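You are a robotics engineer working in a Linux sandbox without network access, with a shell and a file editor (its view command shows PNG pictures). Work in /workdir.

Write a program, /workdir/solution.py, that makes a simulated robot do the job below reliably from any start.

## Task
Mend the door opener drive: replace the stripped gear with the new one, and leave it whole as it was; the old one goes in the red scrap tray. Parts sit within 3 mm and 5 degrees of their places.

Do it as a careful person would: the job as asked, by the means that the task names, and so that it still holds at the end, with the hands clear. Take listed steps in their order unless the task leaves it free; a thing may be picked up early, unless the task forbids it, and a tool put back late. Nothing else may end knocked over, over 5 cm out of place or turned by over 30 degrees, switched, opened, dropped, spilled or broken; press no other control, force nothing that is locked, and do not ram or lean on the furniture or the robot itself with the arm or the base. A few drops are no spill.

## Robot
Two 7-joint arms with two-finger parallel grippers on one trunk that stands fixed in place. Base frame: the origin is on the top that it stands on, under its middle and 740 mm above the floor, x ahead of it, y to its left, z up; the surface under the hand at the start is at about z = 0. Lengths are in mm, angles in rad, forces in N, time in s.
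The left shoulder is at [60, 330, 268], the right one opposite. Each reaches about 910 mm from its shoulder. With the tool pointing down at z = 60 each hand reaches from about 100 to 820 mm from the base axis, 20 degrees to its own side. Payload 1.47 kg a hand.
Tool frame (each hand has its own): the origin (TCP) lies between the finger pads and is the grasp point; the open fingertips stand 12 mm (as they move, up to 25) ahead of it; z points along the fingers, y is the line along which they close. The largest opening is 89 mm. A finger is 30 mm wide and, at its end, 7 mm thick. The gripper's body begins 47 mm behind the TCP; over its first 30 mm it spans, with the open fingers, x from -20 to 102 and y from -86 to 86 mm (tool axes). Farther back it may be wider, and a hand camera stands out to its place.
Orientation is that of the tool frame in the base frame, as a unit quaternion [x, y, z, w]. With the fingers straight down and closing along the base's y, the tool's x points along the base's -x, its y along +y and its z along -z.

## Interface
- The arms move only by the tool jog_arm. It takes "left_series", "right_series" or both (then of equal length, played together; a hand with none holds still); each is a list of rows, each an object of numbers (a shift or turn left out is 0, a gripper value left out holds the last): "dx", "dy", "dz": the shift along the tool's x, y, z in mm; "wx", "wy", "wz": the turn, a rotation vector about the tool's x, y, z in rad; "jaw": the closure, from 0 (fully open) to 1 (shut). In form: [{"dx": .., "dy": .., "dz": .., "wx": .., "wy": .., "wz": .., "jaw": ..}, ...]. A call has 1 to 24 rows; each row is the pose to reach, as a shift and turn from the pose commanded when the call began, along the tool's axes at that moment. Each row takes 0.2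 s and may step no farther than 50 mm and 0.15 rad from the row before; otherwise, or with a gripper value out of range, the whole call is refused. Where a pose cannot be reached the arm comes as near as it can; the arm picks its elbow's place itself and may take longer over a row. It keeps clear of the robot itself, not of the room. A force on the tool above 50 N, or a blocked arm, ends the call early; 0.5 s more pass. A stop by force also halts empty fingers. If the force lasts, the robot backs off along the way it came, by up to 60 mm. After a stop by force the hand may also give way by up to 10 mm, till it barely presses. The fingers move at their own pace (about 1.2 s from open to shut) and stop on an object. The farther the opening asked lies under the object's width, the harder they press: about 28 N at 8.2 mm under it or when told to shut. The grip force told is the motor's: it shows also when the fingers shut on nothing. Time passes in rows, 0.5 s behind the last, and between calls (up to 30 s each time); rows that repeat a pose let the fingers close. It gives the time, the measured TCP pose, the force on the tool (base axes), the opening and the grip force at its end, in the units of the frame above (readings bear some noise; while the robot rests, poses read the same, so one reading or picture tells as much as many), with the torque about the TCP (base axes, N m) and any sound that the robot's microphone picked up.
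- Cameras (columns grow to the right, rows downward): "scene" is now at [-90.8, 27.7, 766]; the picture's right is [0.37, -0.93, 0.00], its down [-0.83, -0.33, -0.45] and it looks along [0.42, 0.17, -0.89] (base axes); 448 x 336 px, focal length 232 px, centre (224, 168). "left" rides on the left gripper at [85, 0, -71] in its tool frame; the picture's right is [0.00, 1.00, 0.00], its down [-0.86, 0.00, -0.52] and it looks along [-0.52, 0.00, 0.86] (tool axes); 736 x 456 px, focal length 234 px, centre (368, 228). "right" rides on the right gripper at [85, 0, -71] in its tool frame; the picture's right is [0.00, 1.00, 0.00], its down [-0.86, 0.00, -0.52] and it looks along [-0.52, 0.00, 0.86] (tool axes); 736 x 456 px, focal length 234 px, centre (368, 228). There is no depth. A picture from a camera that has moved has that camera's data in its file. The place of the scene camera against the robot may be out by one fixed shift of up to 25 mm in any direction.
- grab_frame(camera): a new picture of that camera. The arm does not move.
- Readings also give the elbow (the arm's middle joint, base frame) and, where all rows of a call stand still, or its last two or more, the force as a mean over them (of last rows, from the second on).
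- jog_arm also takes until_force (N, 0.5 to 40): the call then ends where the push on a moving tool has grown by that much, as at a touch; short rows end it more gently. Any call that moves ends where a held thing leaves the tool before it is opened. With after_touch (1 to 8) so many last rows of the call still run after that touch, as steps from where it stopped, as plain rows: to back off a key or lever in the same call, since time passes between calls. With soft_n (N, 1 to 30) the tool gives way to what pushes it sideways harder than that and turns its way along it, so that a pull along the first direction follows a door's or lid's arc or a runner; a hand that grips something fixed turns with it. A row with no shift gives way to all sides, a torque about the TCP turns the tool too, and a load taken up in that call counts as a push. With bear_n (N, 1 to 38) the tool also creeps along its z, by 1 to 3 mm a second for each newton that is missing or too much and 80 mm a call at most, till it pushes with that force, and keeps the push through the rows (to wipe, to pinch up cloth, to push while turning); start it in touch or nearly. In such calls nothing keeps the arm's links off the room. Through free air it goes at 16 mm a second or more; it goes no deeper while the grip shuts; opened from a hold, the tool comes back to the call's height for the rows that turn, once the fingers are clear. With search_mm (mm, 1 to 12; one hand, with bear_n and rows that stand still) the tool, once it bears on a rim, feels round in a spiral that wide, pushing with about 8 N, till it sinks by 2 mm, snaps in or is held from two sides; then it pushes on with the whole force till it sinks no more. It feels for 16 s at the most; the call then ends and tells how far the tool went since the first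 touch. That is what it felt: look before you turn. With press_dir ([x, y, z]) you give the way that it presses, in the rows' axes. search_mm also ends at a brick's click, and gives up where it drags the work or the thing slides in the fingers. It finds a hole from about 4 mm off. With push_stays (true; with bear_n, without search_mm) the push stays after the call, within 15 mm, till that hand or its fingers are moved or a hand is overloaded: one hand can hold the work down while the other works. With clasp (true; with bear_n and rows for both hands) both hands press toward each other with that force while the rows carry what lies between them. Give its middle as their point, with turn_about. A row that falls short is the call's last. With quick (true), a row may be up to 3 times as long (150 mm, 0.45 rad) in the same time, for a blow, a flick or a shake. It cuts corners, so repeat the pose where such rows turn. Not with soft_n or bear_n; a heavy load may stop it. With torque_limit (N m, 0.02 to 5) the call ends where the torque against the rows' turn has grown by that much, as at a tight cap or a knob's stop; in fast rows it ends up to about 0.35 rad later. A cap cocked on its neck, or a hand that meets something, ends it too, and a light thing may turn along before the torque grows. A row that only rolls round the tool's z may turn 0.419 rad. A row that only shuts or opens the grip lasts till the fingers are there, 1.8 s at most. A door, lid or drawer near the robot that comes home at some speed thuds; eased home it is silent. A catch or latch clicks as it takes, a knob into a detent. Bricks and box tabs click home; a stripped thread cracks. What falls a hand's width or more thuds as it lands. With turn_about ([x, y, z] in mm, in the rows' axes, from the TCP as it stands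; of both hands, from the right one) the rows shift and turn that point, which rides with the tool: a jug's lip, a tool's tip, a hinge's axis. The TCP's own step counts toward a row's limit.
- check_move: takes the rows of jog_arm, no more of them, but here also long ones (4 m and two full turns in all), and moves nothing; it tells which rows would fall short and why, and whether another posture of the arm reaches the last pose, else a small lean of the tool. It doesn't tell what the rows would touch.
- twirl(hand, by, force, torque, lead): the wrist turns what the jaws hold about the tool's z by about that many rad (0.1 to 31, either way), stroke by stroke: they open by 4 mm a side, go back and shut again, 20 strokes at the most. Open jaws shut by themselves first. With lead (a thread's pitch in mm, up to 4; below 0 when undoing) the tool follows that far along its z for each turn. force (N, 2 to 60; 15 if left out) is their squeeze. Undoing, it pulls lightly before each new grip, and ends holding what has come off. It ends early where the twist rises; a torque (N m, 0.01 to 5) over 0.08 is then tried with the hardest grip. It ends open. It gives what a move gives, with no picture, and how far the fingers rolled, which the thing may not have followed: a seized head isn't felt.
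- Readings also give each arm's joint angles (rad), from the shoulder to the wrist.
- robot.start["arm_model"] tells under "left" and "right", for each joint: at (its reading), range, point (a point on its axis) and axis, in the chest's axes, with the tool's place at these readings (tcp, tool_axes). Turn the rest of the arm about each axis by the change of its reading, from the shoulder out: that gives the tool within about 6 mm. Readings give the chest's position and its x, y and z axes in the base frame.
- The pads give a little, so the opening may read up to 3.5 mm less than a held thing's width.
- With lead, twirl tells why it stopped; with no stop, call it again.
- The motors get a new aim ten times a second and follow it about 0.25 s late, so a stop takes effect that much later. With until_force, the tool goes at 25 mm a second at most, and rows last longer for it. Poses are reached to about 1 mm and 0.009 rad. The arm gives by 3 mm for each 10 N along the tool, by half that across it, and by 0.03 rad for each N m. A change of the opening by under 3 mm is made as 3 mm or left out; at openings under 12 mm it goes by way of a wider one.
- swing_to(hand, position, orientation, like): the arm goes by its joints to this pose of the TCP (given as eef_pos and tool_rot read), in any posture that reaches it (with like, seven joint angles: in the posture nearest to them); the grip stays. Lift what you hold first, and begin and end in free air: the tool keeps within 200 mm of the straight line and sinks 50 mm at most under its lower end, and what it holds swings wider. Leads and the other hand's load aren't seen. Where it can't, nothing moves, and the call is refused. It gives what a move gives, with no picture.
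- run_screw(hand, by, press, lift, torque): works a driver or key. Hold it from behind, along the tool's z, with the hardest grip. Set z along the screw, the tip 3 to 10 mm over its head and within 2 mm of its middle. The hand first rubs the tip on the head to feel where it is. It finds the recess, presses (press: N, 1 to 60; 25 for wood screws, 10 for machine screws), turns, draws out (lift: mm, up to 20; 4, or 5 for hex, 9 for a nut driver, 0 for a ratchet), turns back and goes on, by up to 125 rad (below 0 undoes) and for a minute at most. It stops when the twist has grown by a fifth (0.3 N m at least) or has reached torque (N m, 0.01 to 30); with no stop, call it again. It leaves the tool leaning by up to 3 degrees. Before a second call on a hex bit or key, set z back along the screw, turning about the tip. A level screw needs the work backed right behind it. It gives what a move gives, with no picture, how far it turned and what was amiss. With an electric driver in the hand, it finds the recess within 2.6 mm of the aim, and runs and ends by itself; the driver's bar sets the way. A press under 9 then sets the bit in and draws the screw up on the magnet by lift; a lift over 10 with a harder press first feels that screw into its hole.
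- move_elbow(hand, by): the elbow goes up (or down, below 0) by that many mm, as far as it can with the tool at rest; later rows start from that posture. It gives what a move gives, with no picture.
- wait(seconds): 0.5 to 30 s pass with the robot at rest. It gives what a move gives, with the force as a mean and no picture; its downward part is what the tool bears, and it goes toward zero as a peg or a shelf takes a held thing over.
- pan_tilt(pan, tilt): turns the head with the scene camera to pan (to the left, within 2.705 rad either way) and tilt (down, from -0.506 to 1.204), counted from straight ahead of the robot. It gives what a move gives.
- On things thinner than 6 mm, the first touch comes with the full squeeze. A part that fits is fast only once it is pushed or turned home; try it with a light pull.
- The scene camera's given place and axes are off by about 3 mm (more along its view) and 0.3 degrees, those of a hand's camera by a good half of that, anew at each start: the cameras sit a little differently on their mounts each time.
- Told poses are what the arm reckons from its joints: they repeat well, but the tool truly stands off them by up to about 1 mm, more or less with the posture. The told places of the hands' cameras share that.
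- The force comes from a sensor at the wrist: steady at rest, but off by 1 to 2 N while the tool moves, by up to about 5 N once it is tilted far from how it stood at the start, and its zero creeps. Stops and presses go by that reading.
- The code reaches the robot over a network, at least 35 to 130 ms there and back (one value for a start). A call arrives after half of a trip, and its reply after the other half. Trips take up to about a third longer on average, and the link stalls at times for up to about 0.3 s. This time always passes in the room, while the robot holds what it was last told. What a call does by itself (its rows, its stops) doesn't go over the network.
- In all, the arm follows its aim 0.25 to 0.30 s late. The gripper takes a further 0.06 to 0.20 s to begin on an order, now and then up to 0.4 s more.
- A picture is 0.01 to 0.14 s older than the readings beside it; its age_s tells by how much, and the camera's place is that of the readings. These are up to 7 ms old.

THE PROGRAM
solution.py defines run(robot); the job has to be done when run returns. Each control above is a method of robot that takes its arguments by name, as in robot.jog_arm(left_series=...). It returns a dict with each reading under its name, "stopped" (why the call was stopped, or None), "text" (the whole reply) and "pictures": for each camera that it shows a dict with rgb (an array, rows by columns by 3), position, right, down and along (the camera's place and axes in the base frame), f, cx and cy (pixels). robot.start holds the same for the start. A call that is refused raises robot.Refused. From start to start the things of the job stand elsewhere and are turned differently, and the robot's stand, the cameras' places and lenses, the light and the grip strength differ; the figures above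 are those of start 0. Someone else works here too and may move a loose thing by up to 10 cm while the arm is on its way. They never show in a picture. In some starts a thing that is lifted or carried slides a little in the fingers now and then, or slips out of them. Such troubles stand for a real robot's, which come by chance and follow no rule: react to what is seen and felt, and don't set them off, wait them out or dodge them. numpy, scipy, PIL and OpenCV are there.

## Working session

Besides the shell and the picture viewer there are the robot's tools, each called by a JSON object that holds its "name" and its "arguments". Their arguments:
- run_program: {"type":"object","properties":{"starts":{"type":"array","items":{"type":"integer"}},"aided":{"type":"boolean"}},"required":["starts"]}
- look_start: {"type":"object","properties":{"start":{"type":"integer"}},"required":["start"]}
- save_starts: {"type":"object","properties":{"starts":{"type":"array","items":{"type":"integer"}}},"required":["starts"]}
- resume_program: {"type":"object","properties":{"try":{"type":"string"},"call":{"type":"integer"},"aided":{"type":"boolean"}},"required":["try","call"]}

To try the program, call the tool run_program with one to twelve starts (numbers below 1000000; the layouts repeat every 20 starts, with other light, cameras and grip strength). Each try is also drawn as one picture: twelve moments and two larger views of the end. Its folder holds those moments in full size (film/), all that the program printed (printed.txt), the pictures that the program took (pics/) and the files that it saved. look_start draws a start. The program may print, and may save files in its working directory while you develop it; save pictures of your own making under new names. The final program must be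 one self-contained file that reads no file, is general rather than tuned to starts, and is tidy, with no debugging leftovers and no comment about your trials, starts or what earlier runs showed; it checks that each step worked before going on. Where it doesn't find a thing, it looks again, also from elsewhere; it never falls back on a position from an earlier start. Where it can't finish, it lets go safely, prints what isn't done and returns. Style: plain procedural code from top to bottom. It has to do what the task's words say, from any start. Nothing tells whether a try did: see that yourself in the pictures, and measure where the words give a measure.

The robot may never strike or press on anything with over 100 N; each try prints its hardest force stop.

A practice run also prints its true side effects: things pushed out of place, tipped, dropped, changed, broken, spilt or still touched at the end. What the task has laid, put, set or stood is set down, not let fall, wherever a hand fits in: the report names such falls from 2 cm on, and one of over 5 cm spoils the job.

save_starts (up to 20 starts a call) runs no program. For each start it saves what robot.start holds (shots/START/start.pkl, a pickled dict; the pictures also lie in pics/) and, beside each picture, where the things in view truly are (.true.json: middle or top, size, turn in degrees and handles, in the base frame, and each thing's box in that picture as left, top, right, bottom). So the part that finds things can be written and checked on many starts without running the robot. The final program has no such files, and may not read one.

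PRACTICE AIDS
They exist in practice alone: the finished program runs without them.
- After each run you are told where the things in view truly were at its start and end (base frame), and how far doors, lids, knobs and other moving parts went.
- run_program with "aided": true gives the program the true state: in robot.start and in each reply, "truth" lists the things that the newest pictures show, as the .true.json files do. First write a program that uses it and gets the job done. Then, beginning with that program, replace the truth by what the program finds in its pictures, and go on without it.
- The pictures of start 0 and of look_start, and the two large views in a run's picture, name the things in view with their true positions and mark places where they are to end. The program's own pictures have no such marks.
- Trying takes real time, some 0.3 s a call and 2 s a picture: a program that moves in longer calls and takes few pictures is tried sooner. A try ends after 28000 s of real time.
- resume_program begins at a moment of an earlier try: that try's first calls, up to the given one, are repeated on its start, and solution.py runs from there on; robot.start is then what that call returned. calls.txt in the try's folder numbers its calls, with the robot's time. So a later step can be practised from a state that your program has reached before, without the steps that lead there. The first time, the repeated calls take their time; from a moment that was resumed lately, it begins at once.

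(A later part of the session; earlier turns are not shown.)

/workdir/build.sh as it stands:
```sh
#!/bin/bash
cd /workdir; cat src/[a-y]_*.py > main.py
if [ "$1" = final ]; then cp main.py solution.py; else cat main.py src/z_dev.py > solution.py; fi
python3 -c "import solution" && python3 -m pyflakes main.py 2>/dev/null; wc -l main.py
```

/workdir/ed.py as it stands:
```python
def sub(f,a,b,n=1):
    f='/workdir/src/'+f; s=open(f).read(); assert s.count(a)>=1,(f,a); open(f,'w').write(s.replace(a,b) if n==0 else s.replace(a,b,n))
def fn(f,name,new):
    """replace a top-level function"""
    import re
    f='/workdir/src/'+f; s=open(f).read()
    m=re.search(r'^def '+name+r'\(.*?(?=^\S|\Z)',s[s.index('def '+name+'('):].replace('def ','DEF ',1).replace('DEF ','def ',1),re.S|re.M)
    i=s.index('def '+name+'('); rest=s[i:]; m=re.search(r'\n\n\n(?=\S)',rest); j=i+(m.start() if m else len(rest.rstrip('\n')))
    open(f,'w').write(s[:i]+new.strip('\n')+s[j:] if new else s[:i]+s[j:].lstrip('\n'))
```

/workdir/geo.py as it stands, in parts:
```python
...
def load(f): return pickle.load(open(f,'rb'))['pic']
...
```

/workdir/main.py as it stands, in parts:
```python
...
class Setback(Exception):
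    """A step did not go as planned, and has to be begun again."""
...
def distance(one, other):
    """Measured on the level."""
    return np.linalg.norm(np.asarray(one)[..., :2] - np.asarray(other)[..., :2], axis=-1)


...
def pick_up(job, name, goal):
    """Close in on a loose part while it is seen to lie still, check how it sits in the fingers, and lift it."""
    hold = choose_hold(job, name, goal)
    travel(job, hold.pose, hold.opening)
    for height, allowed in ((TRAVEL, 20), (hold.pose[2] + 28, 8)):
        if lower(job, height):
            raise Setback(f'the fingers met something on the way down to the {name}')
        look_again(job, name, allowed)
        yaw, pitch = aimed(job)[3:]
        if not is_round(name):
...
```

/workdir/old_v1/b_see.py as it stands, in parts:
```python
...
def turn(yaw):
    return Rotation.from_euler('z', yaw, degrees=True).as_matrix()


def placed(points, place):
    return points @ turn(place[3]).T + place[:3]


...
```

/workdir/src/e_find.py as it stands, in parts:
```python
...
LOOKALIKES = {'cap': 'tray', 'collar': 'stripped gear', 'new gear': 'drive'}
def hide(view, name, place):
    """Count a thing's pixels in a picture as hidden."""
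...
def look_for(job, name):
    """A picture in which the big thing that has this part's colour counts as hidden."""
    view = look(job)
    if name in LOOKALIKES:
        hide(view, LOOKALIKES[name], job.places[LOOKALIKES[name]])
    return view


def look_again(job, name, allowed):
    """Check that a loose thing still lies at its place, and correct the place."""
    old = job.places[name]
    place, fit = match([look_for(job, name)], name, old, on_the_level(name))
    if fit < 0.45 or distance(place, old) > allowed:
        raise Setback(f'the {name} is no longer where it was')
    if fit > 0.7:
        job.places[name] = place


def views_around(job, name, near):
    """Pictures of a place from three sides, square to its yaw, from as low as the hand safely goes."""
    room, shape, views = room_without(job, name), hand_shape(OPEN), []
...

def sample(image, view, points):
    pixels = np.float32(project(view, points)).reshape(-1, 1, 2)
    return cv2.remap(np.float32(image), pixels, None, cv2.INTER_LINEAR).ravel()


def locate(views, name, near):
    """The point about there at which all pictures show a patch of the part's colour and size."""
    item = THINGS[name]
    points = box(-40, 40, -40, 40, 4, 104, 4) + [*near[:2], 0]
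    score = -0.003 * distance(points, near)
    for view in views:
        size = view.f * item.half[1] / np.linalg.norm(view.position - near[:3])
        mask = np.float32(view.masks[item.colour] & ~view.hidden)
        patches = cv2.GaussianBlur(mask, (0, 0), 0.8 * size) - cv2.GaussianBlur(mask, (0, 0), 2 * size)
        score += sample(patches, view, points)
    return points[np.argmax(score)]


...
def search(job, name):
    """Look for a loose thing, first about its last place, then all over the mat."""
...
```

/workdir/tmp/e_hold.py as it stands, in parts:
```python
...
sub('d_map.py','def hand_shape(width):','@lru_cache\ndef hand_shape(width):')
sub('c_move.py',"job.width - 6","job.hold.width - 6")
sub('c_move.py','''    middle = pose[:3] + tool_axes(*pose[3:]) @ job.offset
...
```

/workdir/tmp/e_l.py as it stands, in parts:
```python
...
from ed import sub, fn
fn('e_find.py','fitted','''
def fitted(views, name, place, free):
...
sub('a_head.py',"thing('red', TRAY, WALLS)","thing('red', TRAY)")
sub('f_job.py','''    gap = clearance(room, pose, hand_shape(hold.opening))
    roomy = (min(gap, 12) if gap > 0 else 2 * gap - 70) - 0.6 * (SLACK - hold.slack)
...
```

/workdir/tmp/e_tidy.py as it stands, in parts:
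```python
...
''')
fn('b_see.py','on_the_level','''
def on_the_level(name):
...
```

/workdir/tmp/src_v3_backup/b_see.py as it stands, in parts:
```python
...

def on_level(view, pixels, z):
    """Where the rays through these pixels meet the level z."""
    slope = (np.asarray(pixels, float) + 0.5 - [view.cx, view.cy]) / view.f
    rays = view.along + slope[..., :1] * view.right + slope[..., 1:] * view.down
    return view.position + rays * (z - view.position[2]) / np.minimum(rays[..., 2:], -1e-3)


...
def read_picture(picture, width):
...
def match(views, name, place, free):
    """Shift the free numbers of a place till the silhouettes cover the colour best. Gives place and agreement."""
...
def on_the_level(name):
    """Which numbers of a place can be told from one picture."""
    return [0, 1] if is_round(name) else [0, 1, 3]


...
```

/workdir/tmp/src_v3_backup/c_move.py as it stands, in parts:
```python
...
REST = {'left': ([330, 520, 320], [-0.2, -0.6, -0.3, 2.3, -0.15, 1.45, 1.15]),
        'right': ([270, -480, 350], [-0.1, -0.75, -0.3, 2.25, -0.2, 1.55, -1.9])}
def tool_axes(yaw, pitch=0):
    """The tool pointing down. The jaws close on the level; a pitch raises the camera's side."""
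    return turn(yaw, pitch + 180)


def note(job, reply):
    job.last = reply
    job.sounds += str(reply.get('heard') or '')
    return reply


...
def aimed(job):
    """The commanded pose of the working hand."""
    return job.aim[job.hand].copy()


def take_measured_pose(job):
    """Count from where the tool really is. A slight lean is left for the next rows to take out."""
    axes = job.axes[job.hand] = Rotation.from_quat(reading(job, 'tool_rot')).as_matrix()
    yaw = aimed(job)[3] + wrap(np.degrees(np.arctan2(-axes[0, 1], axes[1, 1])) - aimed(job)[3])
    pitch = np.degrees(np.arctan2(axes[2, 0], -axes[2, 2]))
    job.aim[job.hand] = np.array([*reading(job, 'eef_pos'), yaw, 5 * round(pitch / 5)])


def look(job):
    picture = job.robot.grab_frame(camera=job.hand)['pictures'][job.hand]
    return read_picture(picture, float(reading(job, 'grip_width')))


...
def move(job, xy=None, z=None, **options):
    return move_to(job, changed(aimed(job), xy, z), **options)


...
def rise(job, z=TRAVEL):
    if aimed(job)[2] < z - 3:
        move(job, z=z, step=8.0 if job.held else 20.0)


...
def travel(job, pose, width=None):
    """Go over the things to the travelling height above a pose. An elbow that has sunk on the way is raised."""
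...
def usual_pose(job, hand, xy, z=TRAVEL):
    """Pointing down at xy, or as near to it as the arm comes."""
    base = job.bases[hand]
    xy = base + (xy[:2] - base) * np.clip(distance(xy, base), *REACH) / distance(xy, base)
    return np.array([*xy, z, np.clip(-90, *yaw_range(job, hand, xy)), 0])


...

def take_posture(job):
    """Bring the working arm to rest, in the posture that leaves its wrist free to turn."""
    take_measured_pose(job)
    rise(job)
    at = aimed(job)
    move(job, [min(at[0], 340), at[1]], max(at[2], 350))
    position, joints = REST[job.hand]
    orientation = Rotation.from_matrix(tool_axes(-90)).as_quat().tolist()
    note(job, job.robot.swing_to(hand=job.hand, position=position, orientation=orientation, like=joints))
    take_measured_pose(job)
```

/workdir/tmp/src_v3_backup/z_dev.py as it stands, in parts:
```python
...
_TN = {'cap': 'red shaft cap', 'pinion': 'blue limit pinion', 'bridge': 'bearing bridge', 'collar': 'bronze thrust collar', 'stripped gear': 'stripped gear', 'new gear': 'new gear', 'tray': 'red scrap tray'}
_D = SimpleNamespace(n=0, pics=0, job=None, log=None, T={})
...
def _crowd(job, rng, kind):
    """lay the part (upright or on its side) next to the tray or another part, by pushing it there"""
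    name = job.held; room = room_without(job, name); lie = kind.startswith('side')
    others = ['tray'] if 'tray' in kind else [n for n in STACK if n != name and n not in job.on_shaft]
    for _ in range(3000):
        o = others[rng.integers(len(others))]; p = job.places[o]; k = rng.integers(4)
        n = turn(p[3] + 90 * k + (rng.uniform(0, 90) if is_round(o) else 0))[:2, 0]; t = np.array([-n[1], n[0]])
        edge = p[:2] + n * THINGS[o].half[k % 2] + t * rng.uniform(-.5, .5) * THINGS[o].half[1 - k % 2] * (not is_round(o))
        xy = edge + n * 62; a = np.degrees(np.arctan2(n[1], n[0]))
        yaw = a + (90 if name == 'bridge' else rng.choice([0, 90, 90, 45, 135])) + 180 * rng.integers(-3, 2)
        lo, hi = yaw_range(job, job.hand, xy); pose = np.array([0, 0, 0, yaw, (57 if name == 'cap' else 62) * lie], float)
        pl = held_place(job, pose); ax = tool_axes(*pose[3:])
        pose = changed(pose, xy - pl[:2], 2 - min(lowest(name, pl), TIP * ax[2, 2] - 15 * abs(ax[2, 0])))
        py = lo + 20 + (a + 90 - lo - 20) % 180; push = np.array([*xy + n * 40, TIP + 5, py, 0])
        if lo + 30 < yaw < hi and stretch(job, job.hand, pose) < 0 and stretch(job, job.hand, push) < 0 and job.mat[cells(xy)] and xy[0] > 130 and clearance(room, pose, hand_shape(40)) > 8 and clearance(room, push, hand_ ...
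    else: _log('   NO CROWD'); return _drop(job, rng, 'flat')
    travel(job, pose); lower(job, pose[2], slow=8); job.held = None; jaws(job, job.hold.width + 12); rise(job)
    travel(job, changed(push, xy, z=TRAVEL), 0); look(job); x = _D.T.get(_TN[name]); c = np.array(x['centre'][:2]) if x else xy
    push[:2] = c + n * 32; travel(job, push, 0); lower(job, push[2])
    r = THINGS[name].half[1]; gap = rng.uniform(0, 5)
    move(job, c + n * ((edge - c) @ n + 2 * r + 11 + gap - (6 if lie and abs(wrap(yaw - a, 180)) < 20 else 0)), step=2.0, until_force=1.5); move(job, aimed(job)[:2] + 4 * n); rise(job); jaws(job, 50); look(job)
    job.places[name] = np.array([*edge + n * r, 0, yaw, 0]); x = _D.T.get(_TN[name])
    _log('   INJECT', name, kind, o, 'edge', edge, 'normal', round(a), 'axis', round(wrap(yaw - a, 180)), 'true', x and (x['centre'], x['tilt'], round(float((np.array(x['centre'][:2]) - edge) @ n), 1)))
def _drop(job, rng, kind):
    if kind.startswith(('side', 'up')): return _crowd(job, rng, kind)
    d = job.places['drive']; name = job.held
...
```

```bash
cd /workdir && python3 - <<'E'
from ed import *
fn('c_move.py','take_posture','''
def take_posture(job):
    """Bring the working arm to rest by way of its own side, in the posture that leaves its wrist free to turn."""
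    position, joints = REST[job.hand]
    take_measured_pose(job)
    rise(job)
    x, y, z = aimed(job)[:3]
    move(job, [np.clip(x, 280, 340), y if y * position[1] > 0 else 0], max(z, 350))
    orientation = Rotation.from_matrix(tool_axes(-90)).as_quat().tolist()
    note(job, job.robot.swing_to(hand=job.hand, position=position, orientation=orientation, like=joints))
    take_measured_pose(job)
''')
fn('e_find.py','look_again','''
def look_again(job, name, allowed):
    """Check that a loose thing still lies at its place, and correct the place. A hidden one is left to the touch."""
    old, view = job.places[name], look_for(job, name)
    if sample(view.hidden, view, np.vstack(placed(name, old))).mean() > 0.4:
        return
    place, fit = match([view], name, old, on_the_level(name))
    if fit < 0.45 or distance(place, old) > allowed:
        raise Setback(f'the {name} is no longer where it was')
    if fit > 0.7:
        job.places[name] = place
''')
# move sample() up to the picture helpers
s=open('src/e_find.py').read()
i=s.index('def sample('); j=s.index('def locate(')
blk=s[i:j]; open('src/e_find.py','w').write(s[:i]+s[j:])
blk=blk.replace('def sample(image, view, points):\n','def sample(image, view, points):\n    """The values of an image at the pixels of these points."""\n')
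sub('b_see.py','def on_level(',blk+'def on_level(')
sub('z_dev.py',"    job.places[name] = np.array([*edge + n * r, 0, yaw, 0]); x = _D.T.get(_TN[name])\n",
"""    job.places[name] = np.array([*edge + n * r, 0, yaw, 0]); x = _D.T.get(_TN[name])
    if o == 'tray':
        travel(job, usual_pose(job, job.hand, job.places['tray'], 250)); job.places['tray'] = match([look(job)], 'tray', job.places['tray'], [0, 1, 3])[0]
""")
E
cat > tmp/t10.py <<'E'
# share of the part that counts as hidden in the look_again pictures of normal tries
import sys,glob,re,pickle,collections,numpy as np
sys.path.insert(0,'/workdir'); import main as m
R=collections.defaultdict(list)
for f in sorted(sum((glob.glob('runs/%s_*/log.txt'%r) for r in sys.argv[1:]),[])):
    L=open(f).read().split('\n'); P={}
    for i,l in enumerate(L):
        if l.startswith('   survey'):
            P['tray']=np.array(re.search(r"'tray': array\(\[(.*?)\]",l).group(1).split(','),float)
        if l.startswith('   drive'): P['drive']=np.array(l.split('[')[1].split(']')[0].split(),float)
        if l.startswith('   seen'):
            name=l.split('[')[0][8:].strip(); place=np.array(l.split('[')[1].split(']')[0].split(),float)
            n=int(L[i-1].split()[0]); d=pickle.load(open(f.replace('log.txt','v%03d.pkl'%n),'rb'))
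            v=m.read_picture(d['pic'],float(d['last'][d['hand']+'_grip_width']))
            if name in('cap','new gear'): m.hide(v,m.LOOKALIKES[name],P[m.LOOKALIKES[name]])
            R[name].append(m.sample(v.hidden,v,np.vstack(m.placed(name,place))).mean())
for k in R: print(k,len(R[k]),np.percentile(R[k],[50,90,100]).round(2))
E
./build.sh && python3 tmp/t10.py 028
```

```text
1230 main.py
cap 36 [0. 0. 0.]
pinion 36 [0. 0. 0.]
bridge 36 [0. 0. 0.]
collar 40 [0. 0. 0.]
stripped gear 15 [0.   0.   0.04]
new gear 29 [0.   0.04 0.1 ]
```

{"name": "run_program", "arguments": {"starts": [2,12,13,9,10,16], "aided": true}}

```text
start 2: the program ran to its end; ended at 868 s after 553 calls; force stops 0; side effects: none; picture: runs/030_start2/film.png
truly, at the start (base frame, mm): new gear middle [306.0, 555.0, 15.0], turned -43.0 degrees; blue limit pinion middle [280.0, 300.0, 82.0], turned -90.0 degrees; bearing bridge middle [280.0, 300.0, 75.0], turned -90.0 degrees; red shaft cap middle [280.0, 300.0, 97.0], turned -90.0 degrees; stripped gear middle [280.0, 300.0, 37.0], turned -90.0 degrees; scrap tray top [330.0, -58.0, 4.0], turned -124.0 degrees; leaflet middle [511.0, 302.0, 133.0], turned -83.0 degrees; red scrap tray middle [330.0, -58.0, 13.0], turned -124.0 degrees; ear defenders middle [550.0, 850.0, 41.0], turned -70.0 degrees
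truly, at the end (base frame, mm): blue limit pinion middle [280.0, 300.0, 82.0], turned -90.0 degrees; bearing bridge middle [280.0, 300.0, 75.0], turned -90.0 degrees; red shaft cap middle [280.0, 300.0, 97.0], turned -44.0 degrees; stripped gear middle [280.0, 300.0, 37.0], turned -90.0 degrees; scrap tray top [327.0, -55.0, 4.0], turned -125.0 degrees; leaflet middle [511.0, 302.0, 133.0], turned -83.0 degrees; red scrap tray middle [327.0, -55.0, 13.0], turned -125.0 degrees
INJECTED drop
@108 the fingers met something over the cap
@156 the fingers met something over the cap
@204 the fingers met something over the cap
@256 the fingers met something over the cap
@308 the fingers met something over the cap
@355 the fingers met something over the cap
@404 the fingers met something over the cap
The drive is mended, and the stripped gear lies in the tray.

start 12: the program ran to its end; ended at 408 s after 258 calls; force stops 0; side effects: none; picture: runs/030_start12/film.png
truly, at the start (base frame, mm): new gear middle [336.0, 473.0, 15.0], turned -109.0 degrees; blue limit pinion middle [330.0, 300.0, 82.0], turned -90.0 degrees; bearing bridge middle [330.0, 300.0, 75.0], turned -90.0 degrees; red shaft cap middle [330.0, 300.0, 97.0], turned -90.0 degrees; stripped gear middle [330.0, 300.0, 37.0], turned -90.0 degrees; scrap tray top [197.0, -7.0, 4.0], turned -53.0 degrees; leaflet middle [614.0, 403.0, 133.0], turned -91.0 degrees; red scrap tray middle [197.0, -7.0, 13.0], turned -53.0 degrees
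truly, at the end (base frame, mm): new gear middle [336.0, 473.0, 15.0], turned -109.0 degrees; blue limit pinion middle [330.0, 300.0, 82.0], turned -90.0 degrees; bearing bridge middle [330.0, 300.0, 75.0], turned -90.0 degrees; red shaft cap middle [330.0, 300.0, 97.0], turned -167.0 degrees; stripped gear middle [330.0, 300.0, 37.0], turned -90.0 degrees; scrap tray top [193.0, -3.0, 4.0], turned -52.0 degrees; leaflet middle [614.0, 403.0, 133.0], turned -91.0 degrees; red scrap tray middle [193.0, -3.0, 13.0], turned -52.0 degrees
INJECTED drop
The drive is mended, and the stripped gear lies in the tray.

start 13: the program ran to its end; ended at 391 s after 256 calls; force stops 0; side effects: none; picture: runs/030_start13/film.png
truly, at the start (base frame, mm): new gear middle [182.0, 203.0, 15.0], turned 171.0 degrees; blue limit pinion middle [330.0, 200.0, 82.0], turned -90.0 degrees; bearing bridge middle [330.0, 200.0, 75.0], turned -90.0 degrees; red shaft cap middle [330.0, 200.0, 97.0], turned -90.0 degrees; stripped gear middle [330.0, 200.0, 37.0], turned -90.0 degrees; scrap tray top [169.0, 1.0, 4.0], turned -67.0 degrees; red scrap tray middle [169.0, 1.0, 13.0], turned -67.0 degrees; leaflet middle [589.0, 119.0, 133.0], turned -88.0 degrees
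truly, at the end (base frame, mm): new gear middle [182.0, 203.0, 15.0], turned 171.0 degrees; blue limit pinion middle [330.0, 200.0, 82.0], turned -90.0 degrees; bearing bridge middle [330.0, 200.0, 75.0], turned -90.0 degrees; red shaft cap middle [330.0, 200.0, 97.0], turned -120.0 degrees; stripped gear middle [330.0, 200.0, 37.0], turned -90.0 degrees; scrap tray top [168.0, 3.0, 4.0], turned -67.0 degrees; leaflet middle [589.0, 119.0, 133.0], turned -88.0 degrees; red scrap tray middle [168.0, 3.0, 13.0], turned -67.0 degrees
INJECTED drop
The drive is mended, and the stripped gear lies in the tray.

start 9: the program ran to its end; ended at 397 s after 256 calls; force stops 0; side effects: none; picture: runs/030_start9/film.png
truly, at the start (base frame, mm): new gear middle [303.0, 529.0, 15.0], turned -7.0 degrees; blue limit pinion middle [330.0, 300.0, 82.0], turned -90.0 degrees; bearing bridge middle [330.0, 300.0, 75.0], turned -90.0 degrees; red shaft cap middle [330.0, 300.0, 97.0], turned -90.0 degrees; stripped gear middle [330.0, 300.0, 37.0], turned -90.0 degrees; scrap tray top [177.0, -9.0, 4.0], turned -76.0 degrees; leaflet middle [595.0, 320.0, 133.0], turned -92.0 degrees; red scrap tray middle [177.0, -9.0, 13.0], turned -76.0 degrees
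truly, at the end (base frame, mm): new gear middle [303.0, 529.0, 15.0], turned -7.0 degrees; blue limit pinion middle [330.0, 300.0, 82.0], turned -90.0 degrees; bearing bridge middle [330.0, 300.0, 75.0], turned -90.0 degrees; red shaft cap middle [330.0, 300.0, 97.0], turned -123.0 degrees; stripped gear middle [330.0, 300.0, 37.0], turned -90.0 degrees; scrap tray top [176.0, -5.0, 4.0], turned -76.0 degrees; leaflet middle [595.0, 320.0, 133.0], turned -92.0 degrees; red scrap tray middle [176.0, -5.0, 13.0], turned -76.0 degrees
INJECTED drop
The drive is mended, and the stripped gear lies in the tray.

start 10: the program ran to its end; ended at 351 s after 217 calls; force stops 0; side effects: none; picture: runs/030_start10/film.png
truly, at the start (base frame, mm): new gear middle [325.0, 491.0, 15.0], turned 89.0 degrees; blue limit pinion middle [330.0, 300.0, 82.0], turned -90.0 degrees; bearing bridge middle [330.0, 300.0, 75.0], turned -90.0 degrees; red shaft cap middle [330.0, 300.0, 97.0], turned -90.0 degrees; stripped gear middle [330.0, 300.0, 37.0], turned -90.0 degrees; scrap tray top [228.0, 10.0, 4.0], turned -121.0 degrees; red scrap tray middle [228.0, 10.0, 13.0], turned -121.0 degrees; leaflet middle [615.0, 392.0, 133.0], turned -93.0 degrees
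truly, at the end (base frame, mm): new gear middle [325.0, 491.0, 15.0], turned 89.0 degrees; blue limit pinion middle [330.0, 300.0, 82.0], turned -90.0 degrees; bearing bridge middle [330.0, 300.0, 75.0], turned -90.0 degrees; red shaft cap middle [330.0, 300.0, 97.0], turned 56.0 degrees; stripped gear middle [330.0, 300.0, 37.0], turned -90.0 degrees; scrap tray top [228.0, 10.0, 4.0], turned -121.0 degrees; leaflet middle [615.0, 392.0, 133.0], turned -93.0 degrees; red scrap tray middle [228.0, 10.0, 13.0], turned -121.0 degrees
INJECTED drop
The drive is mended, and the stripped gear lies in the tray.

start 16: the program ran to its end; ended at 391 s after 252 calls; force stops 0; side effects: none; picture: runs/030_start16/film.png
truly, at the start (base frame, mm): new gear middle [426.0, 309.0, 15.0], turned -20.0 degrees; blue limit pinion middle [380.0, 100.0, 82.0], turned -90.0 degrees; bearing bridge middle [380.0, 100.0, 75.0], turned -90.0 degrees; red shaft cap middle [380.0, 100.0, 97.0], turned -90.0 degrees; stripped gear middle [380.0, 100.0, 37.0], turned -90.0 degrees; scrap tray top [179.0, -88.0, 4.0], turned -122.0 degrees; leaflet middle [648.0, 170.0, 133.0], turned -89.0 degrees; red scrap tray middle [179.0, -88.0, 13.0], turned -122.0 degrees; ear defenders middle [650.0, 650.0, 41.0], turned -70.0 degrees
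truly, at the end (base frame, mm): new gear middle [426.0, 309.0, 15.0], turned -20.0 degrees; blue limit pinion middle [380.0, 100.0, 82.0], turned -90.0 degrees; bearing bridge middle [380.0, 100.0, 75.0], turned -90.0 degrees; red shaft cap middle [380.0, 100.0, 97.0], turned -167.0 degrees; stripped gear middle [380.0, 100.0, 37.0], turned -90.0 degrees; scrap tray top [173.0, -84.0, 4.0], turned -120.0 degrees; leaflet middle [648.0, 170.0, 133.0], turned -89.0 degrees; red scrap tray middle [173.0, -84.0, 13.0], turned -120.0 degrees
INJECTED drop
The drive is mended, and the stripped gear lies in the tray.
```

```bash
cd /workdir && : > mode.txt && python3 - <<'E'
from ed import *
sub('f_job.py','"""Close in on a loose part while it is seen to lie still, check how it sits in the fingers, and lift it."""','"""Close in on a loose part, looking again on the way down; check how it sits in the fingers, and lift it."""')
E
./build.sh; awk 'length>118' main.py | wc -l
```

```text
1230 main.py
0
```

{"name": "run_program", "arguments": {"starts": [96,97,98,99,100,101,102,103,104,105,106,107]}}

```text
start 96: the program ran to its end; ended at 476 s after 305 calls; force stops 0; side effects: none; picture: runs/031_start96/film.png
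truly, at the start (base frame, mm): new gear middle [426.0, 309.0, 15.0], turned -20.0 degrees; blue limit pinion middle [380.0, 100.0, 82.0], turned -90.0 degrees; bearing bridge middle [380.0, 100.0, 75.0], turned -90.0 degrees; red shaft cap middle [380.0, 100.0, 97.0], turned -90.0 degrees; stripped gear middle [380.0, 100.0, 37.0], turned -90.0 degrees; scrap tray top [179.0, -88.0, 4.0], turned -122.0 degrees; leaflet middle [648.0, 170.0, 133.0], turned -89.0 degrees
truly, at the end (base frame, mm): new gear middle [380.0, 100.0, 37.0], turned -20.0 degrees; bearing bridge middle [380.0, 100.0, 75.0], turned 90.0 degrees; red shaft cap middle [380.0, 100.0, 97.0], turned -90.0 degrees; stripped gear middle [182.0, -87.0, 19.0], turned -113.0 degrees; scrap tray top [179.0, -88.0, 4.0], turned -122.0 degrees; leaflet middle [648.0, 170.0, 133.0], turned -89.0 degrees; red scrap tray middle [179.0, -88.0, 13.0], turned -122.0 degrees
@59 the bridge slipped out of the fingers
@184 the bridge slipped out of the fingers
The drive is mended, and the stripped gear lies in the tray.

start 97: the program ran to its end; ended at 403 s after 255 calls; force stops 0; side effects: none; picture: runs/031_start97/film.png
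truly, at the start (base frame, mm): new gear middle [415.0, 517.0, 15.0], turned 76.0 degrees; blue limit pinion middle [380.0, 200.0, 82.0], turned -90.0 degrees; bearing bridge middle [380.0, 200.0, 75.0], turned -90.0 degrees; red shaft cap middle [380.0, 200.0, 97.0], turned -90.0 degrees; stripped gear middle [380.0, 200.0, 37.0], turned -90.0 degrees; scrap tray top [220.0, -37.0, 4.0], turned -69.0 degrees; leaflet middle [625.0, 211.0, 133.0], turned -78.0 degrees; red scrap tray middle [220.0, -37.0, 13.0], turned -69.0 degrees
truly, at the end (base frame, mm): new gear middle [380.0, 200.0, 37.0], turned 76.0 degrees; bearing bridge middle [380.0, 200.0, 75.0], turned -90.0 degrees; red shaft cap middle [380.0, 200.0, 97.0], turned -90.0 degrees; stripped gear middle [222.0, -37.0, 19.0], turned -106.0 degrees; scrap tray top [220.0, -37.0, 4.0], turned -69.0 degrees; leaflet middle [625.0, 211.0, 133.0], turned -78.0 degrees; red scrap tray middle [220.0, -37.0, 13.0], turned -69.0 degrees
The drive is mended, and the stripped gear lies in the tray.

start 98: the program ran to its end; ended at 396 s after 258 calls; force stops 0; side effects: none; picture: runs/031_start98/film.png
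truly, at the start (base frame, mm): new gear middle [214.0, 49.0, 15.0], turned 126.0 degrees; blue limit pinion middle [330.0, 150.0, 82.0], turned -90.0 degrees; bearing bridge middle [330.0, 150.0, 75.0], turned -90.0 degrees; red shaft cap middle [330.0, 150.0, 97.0], turned -90.0 degrees; stripped gear middle [330.0, 150.0, 37.0], turned -90.0 degrees; scrap tray top [333.0, -171.0, 4.0], turned -55.0 degrees; leaflet middle [559.0, 222.0, 133.0], turned -81.0 degrees; red scrap tray middle [333.0, -171.0, 13.0], turned -55.0 degrees
truly, at the end (base frame, mm): new gear middle [330.0, 150.0, 37.0], turned 123.0 degrees; bearing bridge middle [330.0, 150.0, 75.0], turned -90.0 degrees; red shaft cap middle [330.0, 150.0, 97.0], turned -90.0 degrees; stripped gear middle [333.0, -167.0, 19.0], turned -101.0 degrees; scrap tray top [333.0, -171.0, 4.0], turned -55.0 degrees; leaflet middle [559.0, 222.0, 133.0], turned -81.0 degrees; red scrap tray middle [333.0, -171.0, 13.0], turned -55.0 degrees
The drive is mended, and the stripped gear lies in the tray.

start 99: the program ran to its end; ended at 484 s after 299 calls; force stops 0; side effects: none; picture: runs/031_start99/film.png
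truly, at the start (base frame, mm): new gear middle [213.0, 244.0, 15.0], turned 102.0 degrees; blue limit pinion middle [380.0, 100.0, 82.0], turned -90.0 degrees; bearing bridge middle [380.0, 100.0, 75.0], turned -90.0 degrees; red shaft cap middle [380.0, 100.0, 97.0], turned -90.0 degrees; stripped gear middle [380.0, 100.0, 37.0], turned -90.0 degrees; scrap tray top [273.0, -198.0, 4.0], turned -99.0 degrees; red scrap tray middle [273.0, -198.0, 13.0], turned -99.0 degrees; leaflet middle [649.0, 159.0, 133.0], turned -93.0 degrees
truly, at the end (base frame, mm): new gear middle [380.0, 100.0, 37.0], turned 62.0 degrees; bearing bridge middle [380.0, 100.0, 75.0], turned -90.0 degrees; red shaft cap middle [380.0, 100.0, 97.0], turned -90.0 degrees; stripped gear middle [276.0, -197.0, 19.0], turned -107.0 degrees; scrap tray top [273.0, -198.0, 4.0], turned -99.0 degrees; leaflet middle [649.0, 159.0, 133.0], turned -93.0 degrees; red scrap tray middle [273.0, -198.0, 13.0], turned -99.0 degrees
The drive is mended, and the stripped gear lies in the tray.

start 100: the program ran to its end; ended at 528 s after 341 calls; force stops 0; side effects: none; picture: runs/031_start100/film.png
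truly, at the start (base frame, mm): new gear middle [361.0, 436.0, 15.0], turned 72.0 degrees; blue limit pinion middle [380.0, 250.0, 82.0], turned -90.0 degrees; bearing bridge middle [380.0, 250.0, 75.0], turned -90.0 degrees; red shaft cap middle [380.0, 250.0, 97.0], turned -90.0 degrees; stripped gear middle [380.0, 250.0, 37.0], turned -90.0 degrees; scrap tray top [261.0, -35.0, 4.0], turned -121.0 degrees; leaflet middle [641.0, 255.0, 133.0], turned -93.0 degrees; red scrap tray middle [261.0, -35.0, 13.0], turned -121.0 degrees
truly, at the end (base frame, mm): new gear middle [380.0, 249.0, 37.0], turned 72.0 degrees; bearing bridge middle [380.0, 250.0, 75.0], turned -90.0 degrees; red shaft cap middle [380.0, 250.0, 97.0], turned -90.0 degrees; stripped gear middle [261.0, -31.0, 19.0], turned -101.0 degrees; scrap tray top [261.0, -35.0, 4.0], turned -121.0 degrees; leaflet middle [641.0, 255.0, 133.0], turned -93.0 degrees; red scrap tray middle [261.0, -35.0, 13.0], turned -121.0 degrees
@59 the bridge slipped out of the fingers
@156 the collar is no longer where it was
The drive is mended, and the stripped gear lies in the tray.

start 101: the program ran to its end; ended at 493 s after 319 calls; force stops 0; side effects: gear pinion on the floor; picture: runs/031_start101/film.png
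truly, at the start (base frame, mm): new gear middle [423.0, 243.0, 15.0], turned -30.0 degrees; blue limit pinion middle [380.0, 0.0, 82.0], turned -90.0 degrees; bearing bridge middle [380.0, 0.0, 75.0], turned -90.0 degrees; red shaft cap middle [380.0, 0.0, 97.0], turned -90.0 degrees; stripped gear middle [380.0, 0.0, 37.0], turned -90.0 degrees; scrap tray top [227.0, -231.0, 4.0], turned -76.0 degrees; red scrap tray middle [227.0, -231.0, 13.0], turned -76.0 degrees; leaflet middle [617.0, 37.0, 133.0], turned -88.0 degrees
truly, at the end (base frame, mm): new gear middle [380.0, 0.0, 37.0], turned -30.0 degrees; bearing bridge middle [380.0, 0.0, 75.0], turned -90.0 degrees; red shaft cap middle [226.0, 24.0, 8.0], turned -102.0 degrees; stripped gear middle [229.0, -230.0, 19.0], turned -114.0 degrees; scrap tray top [227.0, -231.0, 4.0], turned -76.0 degrees; red scrap tray middle [227.0, -231.0, 13.0], turned -76.0 degrees
@216 the pinion slipped out of the fingers
@249 the pinion could not be found
@284 the pinion could not be found
@319 Stopped: the pinion could not be found. Not done: pinion to the shaft, cap to the shaft

start 102: the program ran to its end; ended at 535 s after 320 calls; force stops 0; side effects: none; picture: runs/031_start102/film.png
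truly, at the start (base frame, mm): new gear middle [306.0, 555.0, 15.0], turned -43.0 degrees; blue limit pinion middle [280.0, 300.0, 82.0], turned -90.0 degrees; bearing bridge middle [280.0, 300.0, 75.0], turned -90.0 degrees; red shaft cap middle [280.0, 300.0, 97.0], turned -90.0 degrees; stripped gear middle [280.0, 300.0, 37.0], turned -90.0 degrees; scrap tray top [330.0, -58.0, 4.0], turned -124.0 degrees; leaflet middle [511.0, 302.0, 133.0], turned -83.0 degrees; red scrap tray middle [330.0, -58.0, 13.0], turned -124.0 degrees
truly, at the end (base frame, mm): new gear middle [280.0, 300.0, 37.0], turned -45.0 degrees; blue limit pinion middle [280.0, 300.0, 82.0], turned -90.0 degrees; bearing bridge middle [280.0, 300.0, 75.0], turned -90.0 degrees; red shaft cap middle [280.0, 300.0, 97.0], turned -90.0 degrees; stripped gear middle [332.0, -53.0, 19.0], turned -95.0 degrees; scrap tray top [330.0, -58.0, 4.0], turned -124.0 degrees; leaflet middle [511.0, 302.0, 133.0], turned -83.0 degrees; red scrap tray middle [330.0, -58.0, 13.0], turned -124.0 degrees
@169 the bridge is no longer where it was
The drive is mended, and the stripped gear lies in the tray.

start 103: the program ran to its end; ended at 446 s after 285 calls; force stops 0; side effects: none; picture: runs/031_start103/film.png
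truly, at the start (base frame, mm): new gear middle [338.0, 488.0, 15.0], turned -161.0 degrees; blue limit pinion middle [380.0, 300.0, 82.0], turned -90.0 degrees; bearing bridge middle [380.0, 300.0, 75.0], turned -90.0 degrees; red shaft cap middle [380.0, 300.0, 97.0], turned -90.0 degrees; stripped gear middle [380.0, 300.0, 37.0], turned -90.0 degrees; scrap tray top [434.0, -49.0, 4.0], turned -110.0 degrees; red scrap tray middle [434.0, -49.0, 13.0], turned -110.0 degrees; leaflet middle [595.0, 319.0, 133.0], turned -91.0 degrees
truly, at the end (base frame, mm): new gear middle [380.0, 300.0, 37.0], turned -103.0 degrees; bearing bridge middle [380.0, 300.0, 75.0], turned -90.0 degrees; red shaft cap middle [380.0, 300.0, 97.0], turned -91.0 degrees; stripped gear middle [434.0, -47.0, 19.0], turned -84.0 degrees; scrap tray top [434.0, -49.0, 4.0], turned -110.0 degrees; leaflet middle [595.0, 319.0, 133.0], turned -91.0 degrees; red scrap tray middle [434.0, -49.0, 13.0], turned -110.0 degrees
@108 the new gear is no longer where it was
The drive is mended, and the stripped gear lies in the tray.

start 104: the program ran to its end; ended at 479 s after 311 calls; force stops 0; side effects: none; picture: runs/031_start104/film.png
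truly, at the start (base frame, mm): new gear middle [181.0, 217.0, 15.0], turned 52.0 degrees; blue limit pinion middle [330.0, 150.0, 82.0], turned -90.0 degrees; bearing bridge middle [330.0, 150.0, 75.0], turned -90.0 degrees; red shaft cap middle [330.0, 150.0, 97.0], turned -90.0 degrees; stripped gear middle [330.0, 150.0, 37.0], turned -90.0 degrees; scrap tray top [343.0, -215.0, 4.0], turned -111.0 degrees; leaflet middle [548.0, 84.0, 133.0], turned -90.0 degrees; red scrap tray middle [343.0, -215.0, 13.0], turned -111.0 degrees
truly, at the end (base frame, mm): new gear middle [330.0, 150.0, 37.0], turned 18.0 degrees; blue limit pinion middle [330.0, 150.0, 82.0], turned -90.0 degrees; bearing bridge middle [330.0, 150.0, 75.0], turned -90.0 degrees; red shaft cap middle [330.0, 150.0, 97.0], turned -90.0 degrees; stripped gear middle [344.0, -214.0, 19.0], turned -107.0 degrees; scrap tray top [343.0, -215.0, 4.0], turned -111.0 degrees; leaflet middle [548.0, 84.0, 133.0], turned -90.0 degrees; red scrap tray middle [343.0, -215.0, 13.0], turned -111.0 degrees
The drive is mended, and the stripped gear lies in the tray.

start 105: the program ran to its end; ended at 500 s after 302 calls; force stops 1, the hardest at 64 N; side effects: none; picture: runs/031_start105/film.png
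truly, at the start (base frame, mm): new gear middle [351.0, 359.0, 15.0], turned -125.0 degrees; blue limit pinion middle [330.0, 50.0, 82.0], turned -90.0 degrees; bearing bridge middle [330.0, 50.0, 75.0], turned -90.0 degrees; red shaft cap middle [330.0, 50.0, 97.0], turned -90.0 degrees; stripped gear middle [330.0, 50.0, 37.0], turned -90.0 degrees; scrap tray top [335.0, -312.0, 4.0], turned -56.0 degrees; leaflet middle [536.0, 170.0, 133.0], turned -87.0 degrees; red scrap tray middle [335.0, -312.0, 13.0], turned -56.0 degrees
truly, at the end (base frame, mm): new gear middle [330.0, 50.0, 37.0], turned -126.0 degrees; bearing bridge middle [330.0, 50.0, 75.0], turned -90.0 degrees; red shaft cap middle [330.0, 50.0, 97.0], turned -90.0 degrees; stripped gear middle [336.0, -310.0, 19.0], turned 119.0 degrees; scrap tray top [335.0, -312.0, 4.0], turned -56.0 degrees; leaflet middle [536.0, 170.0, 133.0], turned -87.0 degrees; red scrap tray middle [335.0, -312.0, 13.0], turned -56.0 degrees
@139 the right arm did not get where it was sent: stopped in row 4 (right hand): the force on the tool passed its limit at 64 N (the readings are from after the stop); the commanded pose is now the measured one
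The drive is mended, and the stripped gear lies in the tray.

start 106: the program ran to its end; ended at 376 s after 246 calls; force stops 0; side effects: none; picture: runs/031_start106/film.png
truly, at the start (base frame, mm): new gear middle [489.0, 219.0, 15.0], turned -77.0 degrees; blue limit pinion middle [380.0, 0.0, 82.0], turned -90.0 degrees; bearing bridge middle [380.0, 0.0, 75.0], turned -90.0 degrees; red shaft cap middle [380.0, 0.0, 97.0], turned -90.0 degrees; stripped gear middle [380.0, 0.0, 37.0], turned -90.0 degrees; scrap tray top [228.0, -202.0, 4.0], turned -70.0 degrees; red scrap tray middle [228.0, -202.0, 13.0], turned -70.0 degrees; leaflet middle [656.0, -74.0, 133.0], turned -90.0 degrees
truly, at the end (base frame, mm): new gear middle [380.0, 0.0, 37.0], turned -77.0 degrees; bearing bridge middle [380.0, 0.0, 75.0], turned -90.0 degrees; red shaft cap middle [380.0, 0.0, 97.0], turned -90.0 degrees; stripped gear middle [230.0, -200.0, 19.0], turned -112.0 degrees; scrap tray top [228.0, -202.0, 4.0], turned -70.0 degrees; leaflet middle [656.0, -74.0, 133.0], turned -90.0 degrees; red scrap tray middle [228.0, -202.0, 13.0], turned -70.0 degrees
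The drive is mended, and the stripped gear lies in the tray.

start 107: the program ran to its end; ended at 402 s after 246 calls; force stops 0; side effects: none; picture: runs/031_start107/film.png
truly, at the start (base frame, mm): new gear middle [425.0, 261.0, 15.0], turned -15.0 degrees; blue limit pinion middle [380.0, 0.0, 82.0], turned -90.0 degrees; bearing bridge middle [380.0, 0.0, 75.0], turned -90.0 degrees; red shaft cap middle [380.0, 0.0, 97.0], turned -90.0 degrees; stripped gear middle [380.0, 0.0, 37.0], turned -90.0 degrees; scrap tray top [186.0, -196.0, 4.0], turned -107.0 degrees; leaflet middle [606.0, 67.0, 133.0], turned -89.0 degrees; red scrap tray middle [186.0, -196.0, 13.0], turned -107.0 degrees
truly, at the end (base frame, mm): new gear middle [380.0, 0.0, 37.0], turned -15.0 degrees; bearing bridge middle [380.0, 0.0, 75.0], turned -90.0 degrees; red shaft cap middle [380.0, 0.0, 97.0], turned -89.0 degrees; stripped gear middle [185.0, -196.0, 19.0], turned -117.0 degrees; scrap tray top [186.0, -196.0, 4.0], turned -107.0 degrees; leaflet middle [606.0, 67.0, 133.0], turned -89.0 degrees; red scrap tray middle [186.0, -196.0, 13.0], turned -107.0 degrees
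The drive is mended, and the stripped gear lies in the tray.
```

```bash
cd /workdir; echo "--101"; awk '$1>=207 && $1<=218 || /^(!!|   offset)/ && n++<0' runs/031_start101/log.txt | tr -s ' ' | cut -c1-200; echo "--105"; grep -B14 -A6 "^!!" runs/031_start105/log.txt | tr -s ' ' | cut -c1-170; echo "--96"; grep -E "^!!|examined|   hold|   spot|^==|slip|left the" runs/031_start96/log.txt | tr -s ' ' | cut -c1-170
```

```text
--101
207 358.4 lower<pick_up l [376.4 144.6 54.1] F [-0.1 0.6 0.8] w 47.7 
208 PIC look_for<look_again 
209 359.4 pick_up l [376.4 144.4 54.2] F [0. 0.4 0.7] w 47.7 
210 361.4 lower<grasp<pick_up l [376.3 144.2 32.2] F [-0.2 0.3 0.7] w 47.7 
211 362.9 lower<grasp<pick_up l [376.4 144.4 26.6] F [-0.4 0.3 0.6] w 47.7 
212 364.4 jaws<grasp<pick_up l [376.3 144.5 26.5] F [-0.2 0.3 0.8] w 29.6 
213 PIC look_for<shows_off_by 
214 365.7 rise<pick_up l [376.2 144.6 42.2] F [-0.2 0.3 0.6] w 29.6 
215 369.2 rise<pick_up l [376.3 144. 152.4] F [-0.3 0.3 0.4] w 29.6 
216 370.9 travel<put_on_shaft l [379.6 32.5 151.5] F [-0.2 0.4 0.5] w 0.0 stopped in row 6 (left hand): the held thing left the tool; the commanded pose is now the measured one 
217 372.4 jaws<recover l [379.6 32.9 151.7] F [-0.3 0.3 0.4] w 36.8 
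--105
122 208.3 lower<set_down<put_in_tray l [ 334.3 -307.2 58.6] F [ 0. 0.4 -0.8] w 26.1 
123 210.4 lower<set_down<put_in_tray l [ 334.7 -307.2 49.6] F [ 0. 0.1 -0.1] w 26.1 TOUCH 
124 211.7 jaws<let_go<set_down l [ 334.6 -307.2 49.6] F [-0.1 0.2 -0.3] w 44.1 
125 213.6 rise<set_down<put_in_tray l [ 334.8 -307.1 152.3] F [-0.1 0.5 -0.6] w 44.1 
126 PIC tray_stayed<put_in_tray 
127 215.5 travel<use_hand<search l [ 321.5 -275.6 151.6] F [ 0. 0.1 -0.1] w 44.1 
128 221.8 travel<use_hand<search l [331.3 519.4 319.7] F [ 0. 0.4 -0.5] w 44.1 
130 224.2 travel<search<check_set_down r [ 335.8 -310.4 201.8] F [0.1 0. 0.5] w 88.8 
131 PIC look_for<search 
133 227.2 travel<views_around<examine r [ 614.4 -425.4 230.2] F [0.2 0.2 0.1] w 88.8 
134 PIC look_for<views_around 
136 231.0 travel<views_around<examine r [ 673.2 -441.7 307.3] F [-14.8 3.7 -3.6] w 88.8 
137 PIC look_for<views_around 
139 232.7 travel<views_around<examine r [ 671.8 -433.5 305.4] F [-0.8 0.3 -0.6] w 88.8 stopped in row 4 (right hand): the force on the tool passed its limit at 64 N (the 
!! Setback the right arm did not get where it was sent: stopped in row 4 (right hand): the force on the tool passed its limit at 64 N (the readings are from after the sto
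140 233.6 jaws<recover r [ 670.6 -432.5 306.9] F [-5.1 1.1 1.2] w 88.8 
142 236.8 travel<search<recover r [ 336.4 -305.4 205.9] F [-0.3 0.1 0.5] w 88.8 
143 PIC look_for<search 
145 238.9 travel<views_around<examine r [ 315.2 -265.7 157.3] F [0.1 0.1 0.4] w 88.8 
146 239.8 settle<travel<views_around r [ 315.7 -272.4 151.8] F [ 0. 0.6 -0.1] w 88.8 
147 243.6 lower<views_around<examine r [ 315.3 -272.5 90. ] F [0.2 0.3 0.3] w 88.8 
--96
== cap mat
 spot [225. 100.1 26. -94.3 0. ] slant 0.0
== pinion mat
 spot [330. 250.2 26.8 -90. 0. ] slant 0.0
== bridge mat
 spot [330. 385.2 26.3 -90. 0. ] slant 0.0
59 95.2 lower<set_down<put_on_mat l [330.4 384.7 56.6] F [ 0.2 -0.3 0.3] w 0.0 stopped in row 24 (left hand): the held thing left the tool; the commanded pose is now the 
!! Setback the bridge slipped out of the fingers
 examined [330. 384.8 0. 89.2 0. ] 0.91
== collar mat
 spot [255. 159.9 26.4 -90. 0. ] slant 0.0
== stripped gear tray
 spot [ 181.3 -86.9 46.2 -113.9 0. ] slant 0.0
== new gear shaft
 hold left [428.8 307.3 42. -90. 0. ] w 26 slack 18 shift 0 twist 0 slant 0
== collar shaft
 hold left [256.8 159.5 26.5 -90. 0. ] w 23 slack 18 shift 0 twist 0 slant 0
== bridge shaft
 hold left [330. 384.8 26.5 -90.8 0. ] w 30 slack 18 shift 0 twist 0 slant 0
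184 298.0 rise<pick_up l [331.7 383.9 41.8] F [ 0. -0.4 0.1] w 0.0 stopped in row 2 (left hand): the held thing left the tool; the commanded pose is now the measured one 
!! Setback the bridge slipped out of the fingers
 examined [330.6 384.7 0. -90.6 0. ] 0.92
 hold left [ 330.6 384.7 26.5 -270.6 0. ] w 30 slack 18 shift 0 twist 0 slant 0
== pinion shaft
 hold left [331.7 248.9 26.5 -90. 0. ] w 29.5 slack 18 shift 0 twist 0 slant 0
== cap shaft
 hold left [226.8 99.1 26.5 -94.3 0. ] w 21 slack 18 shift 0 twist 0 slant 0
```

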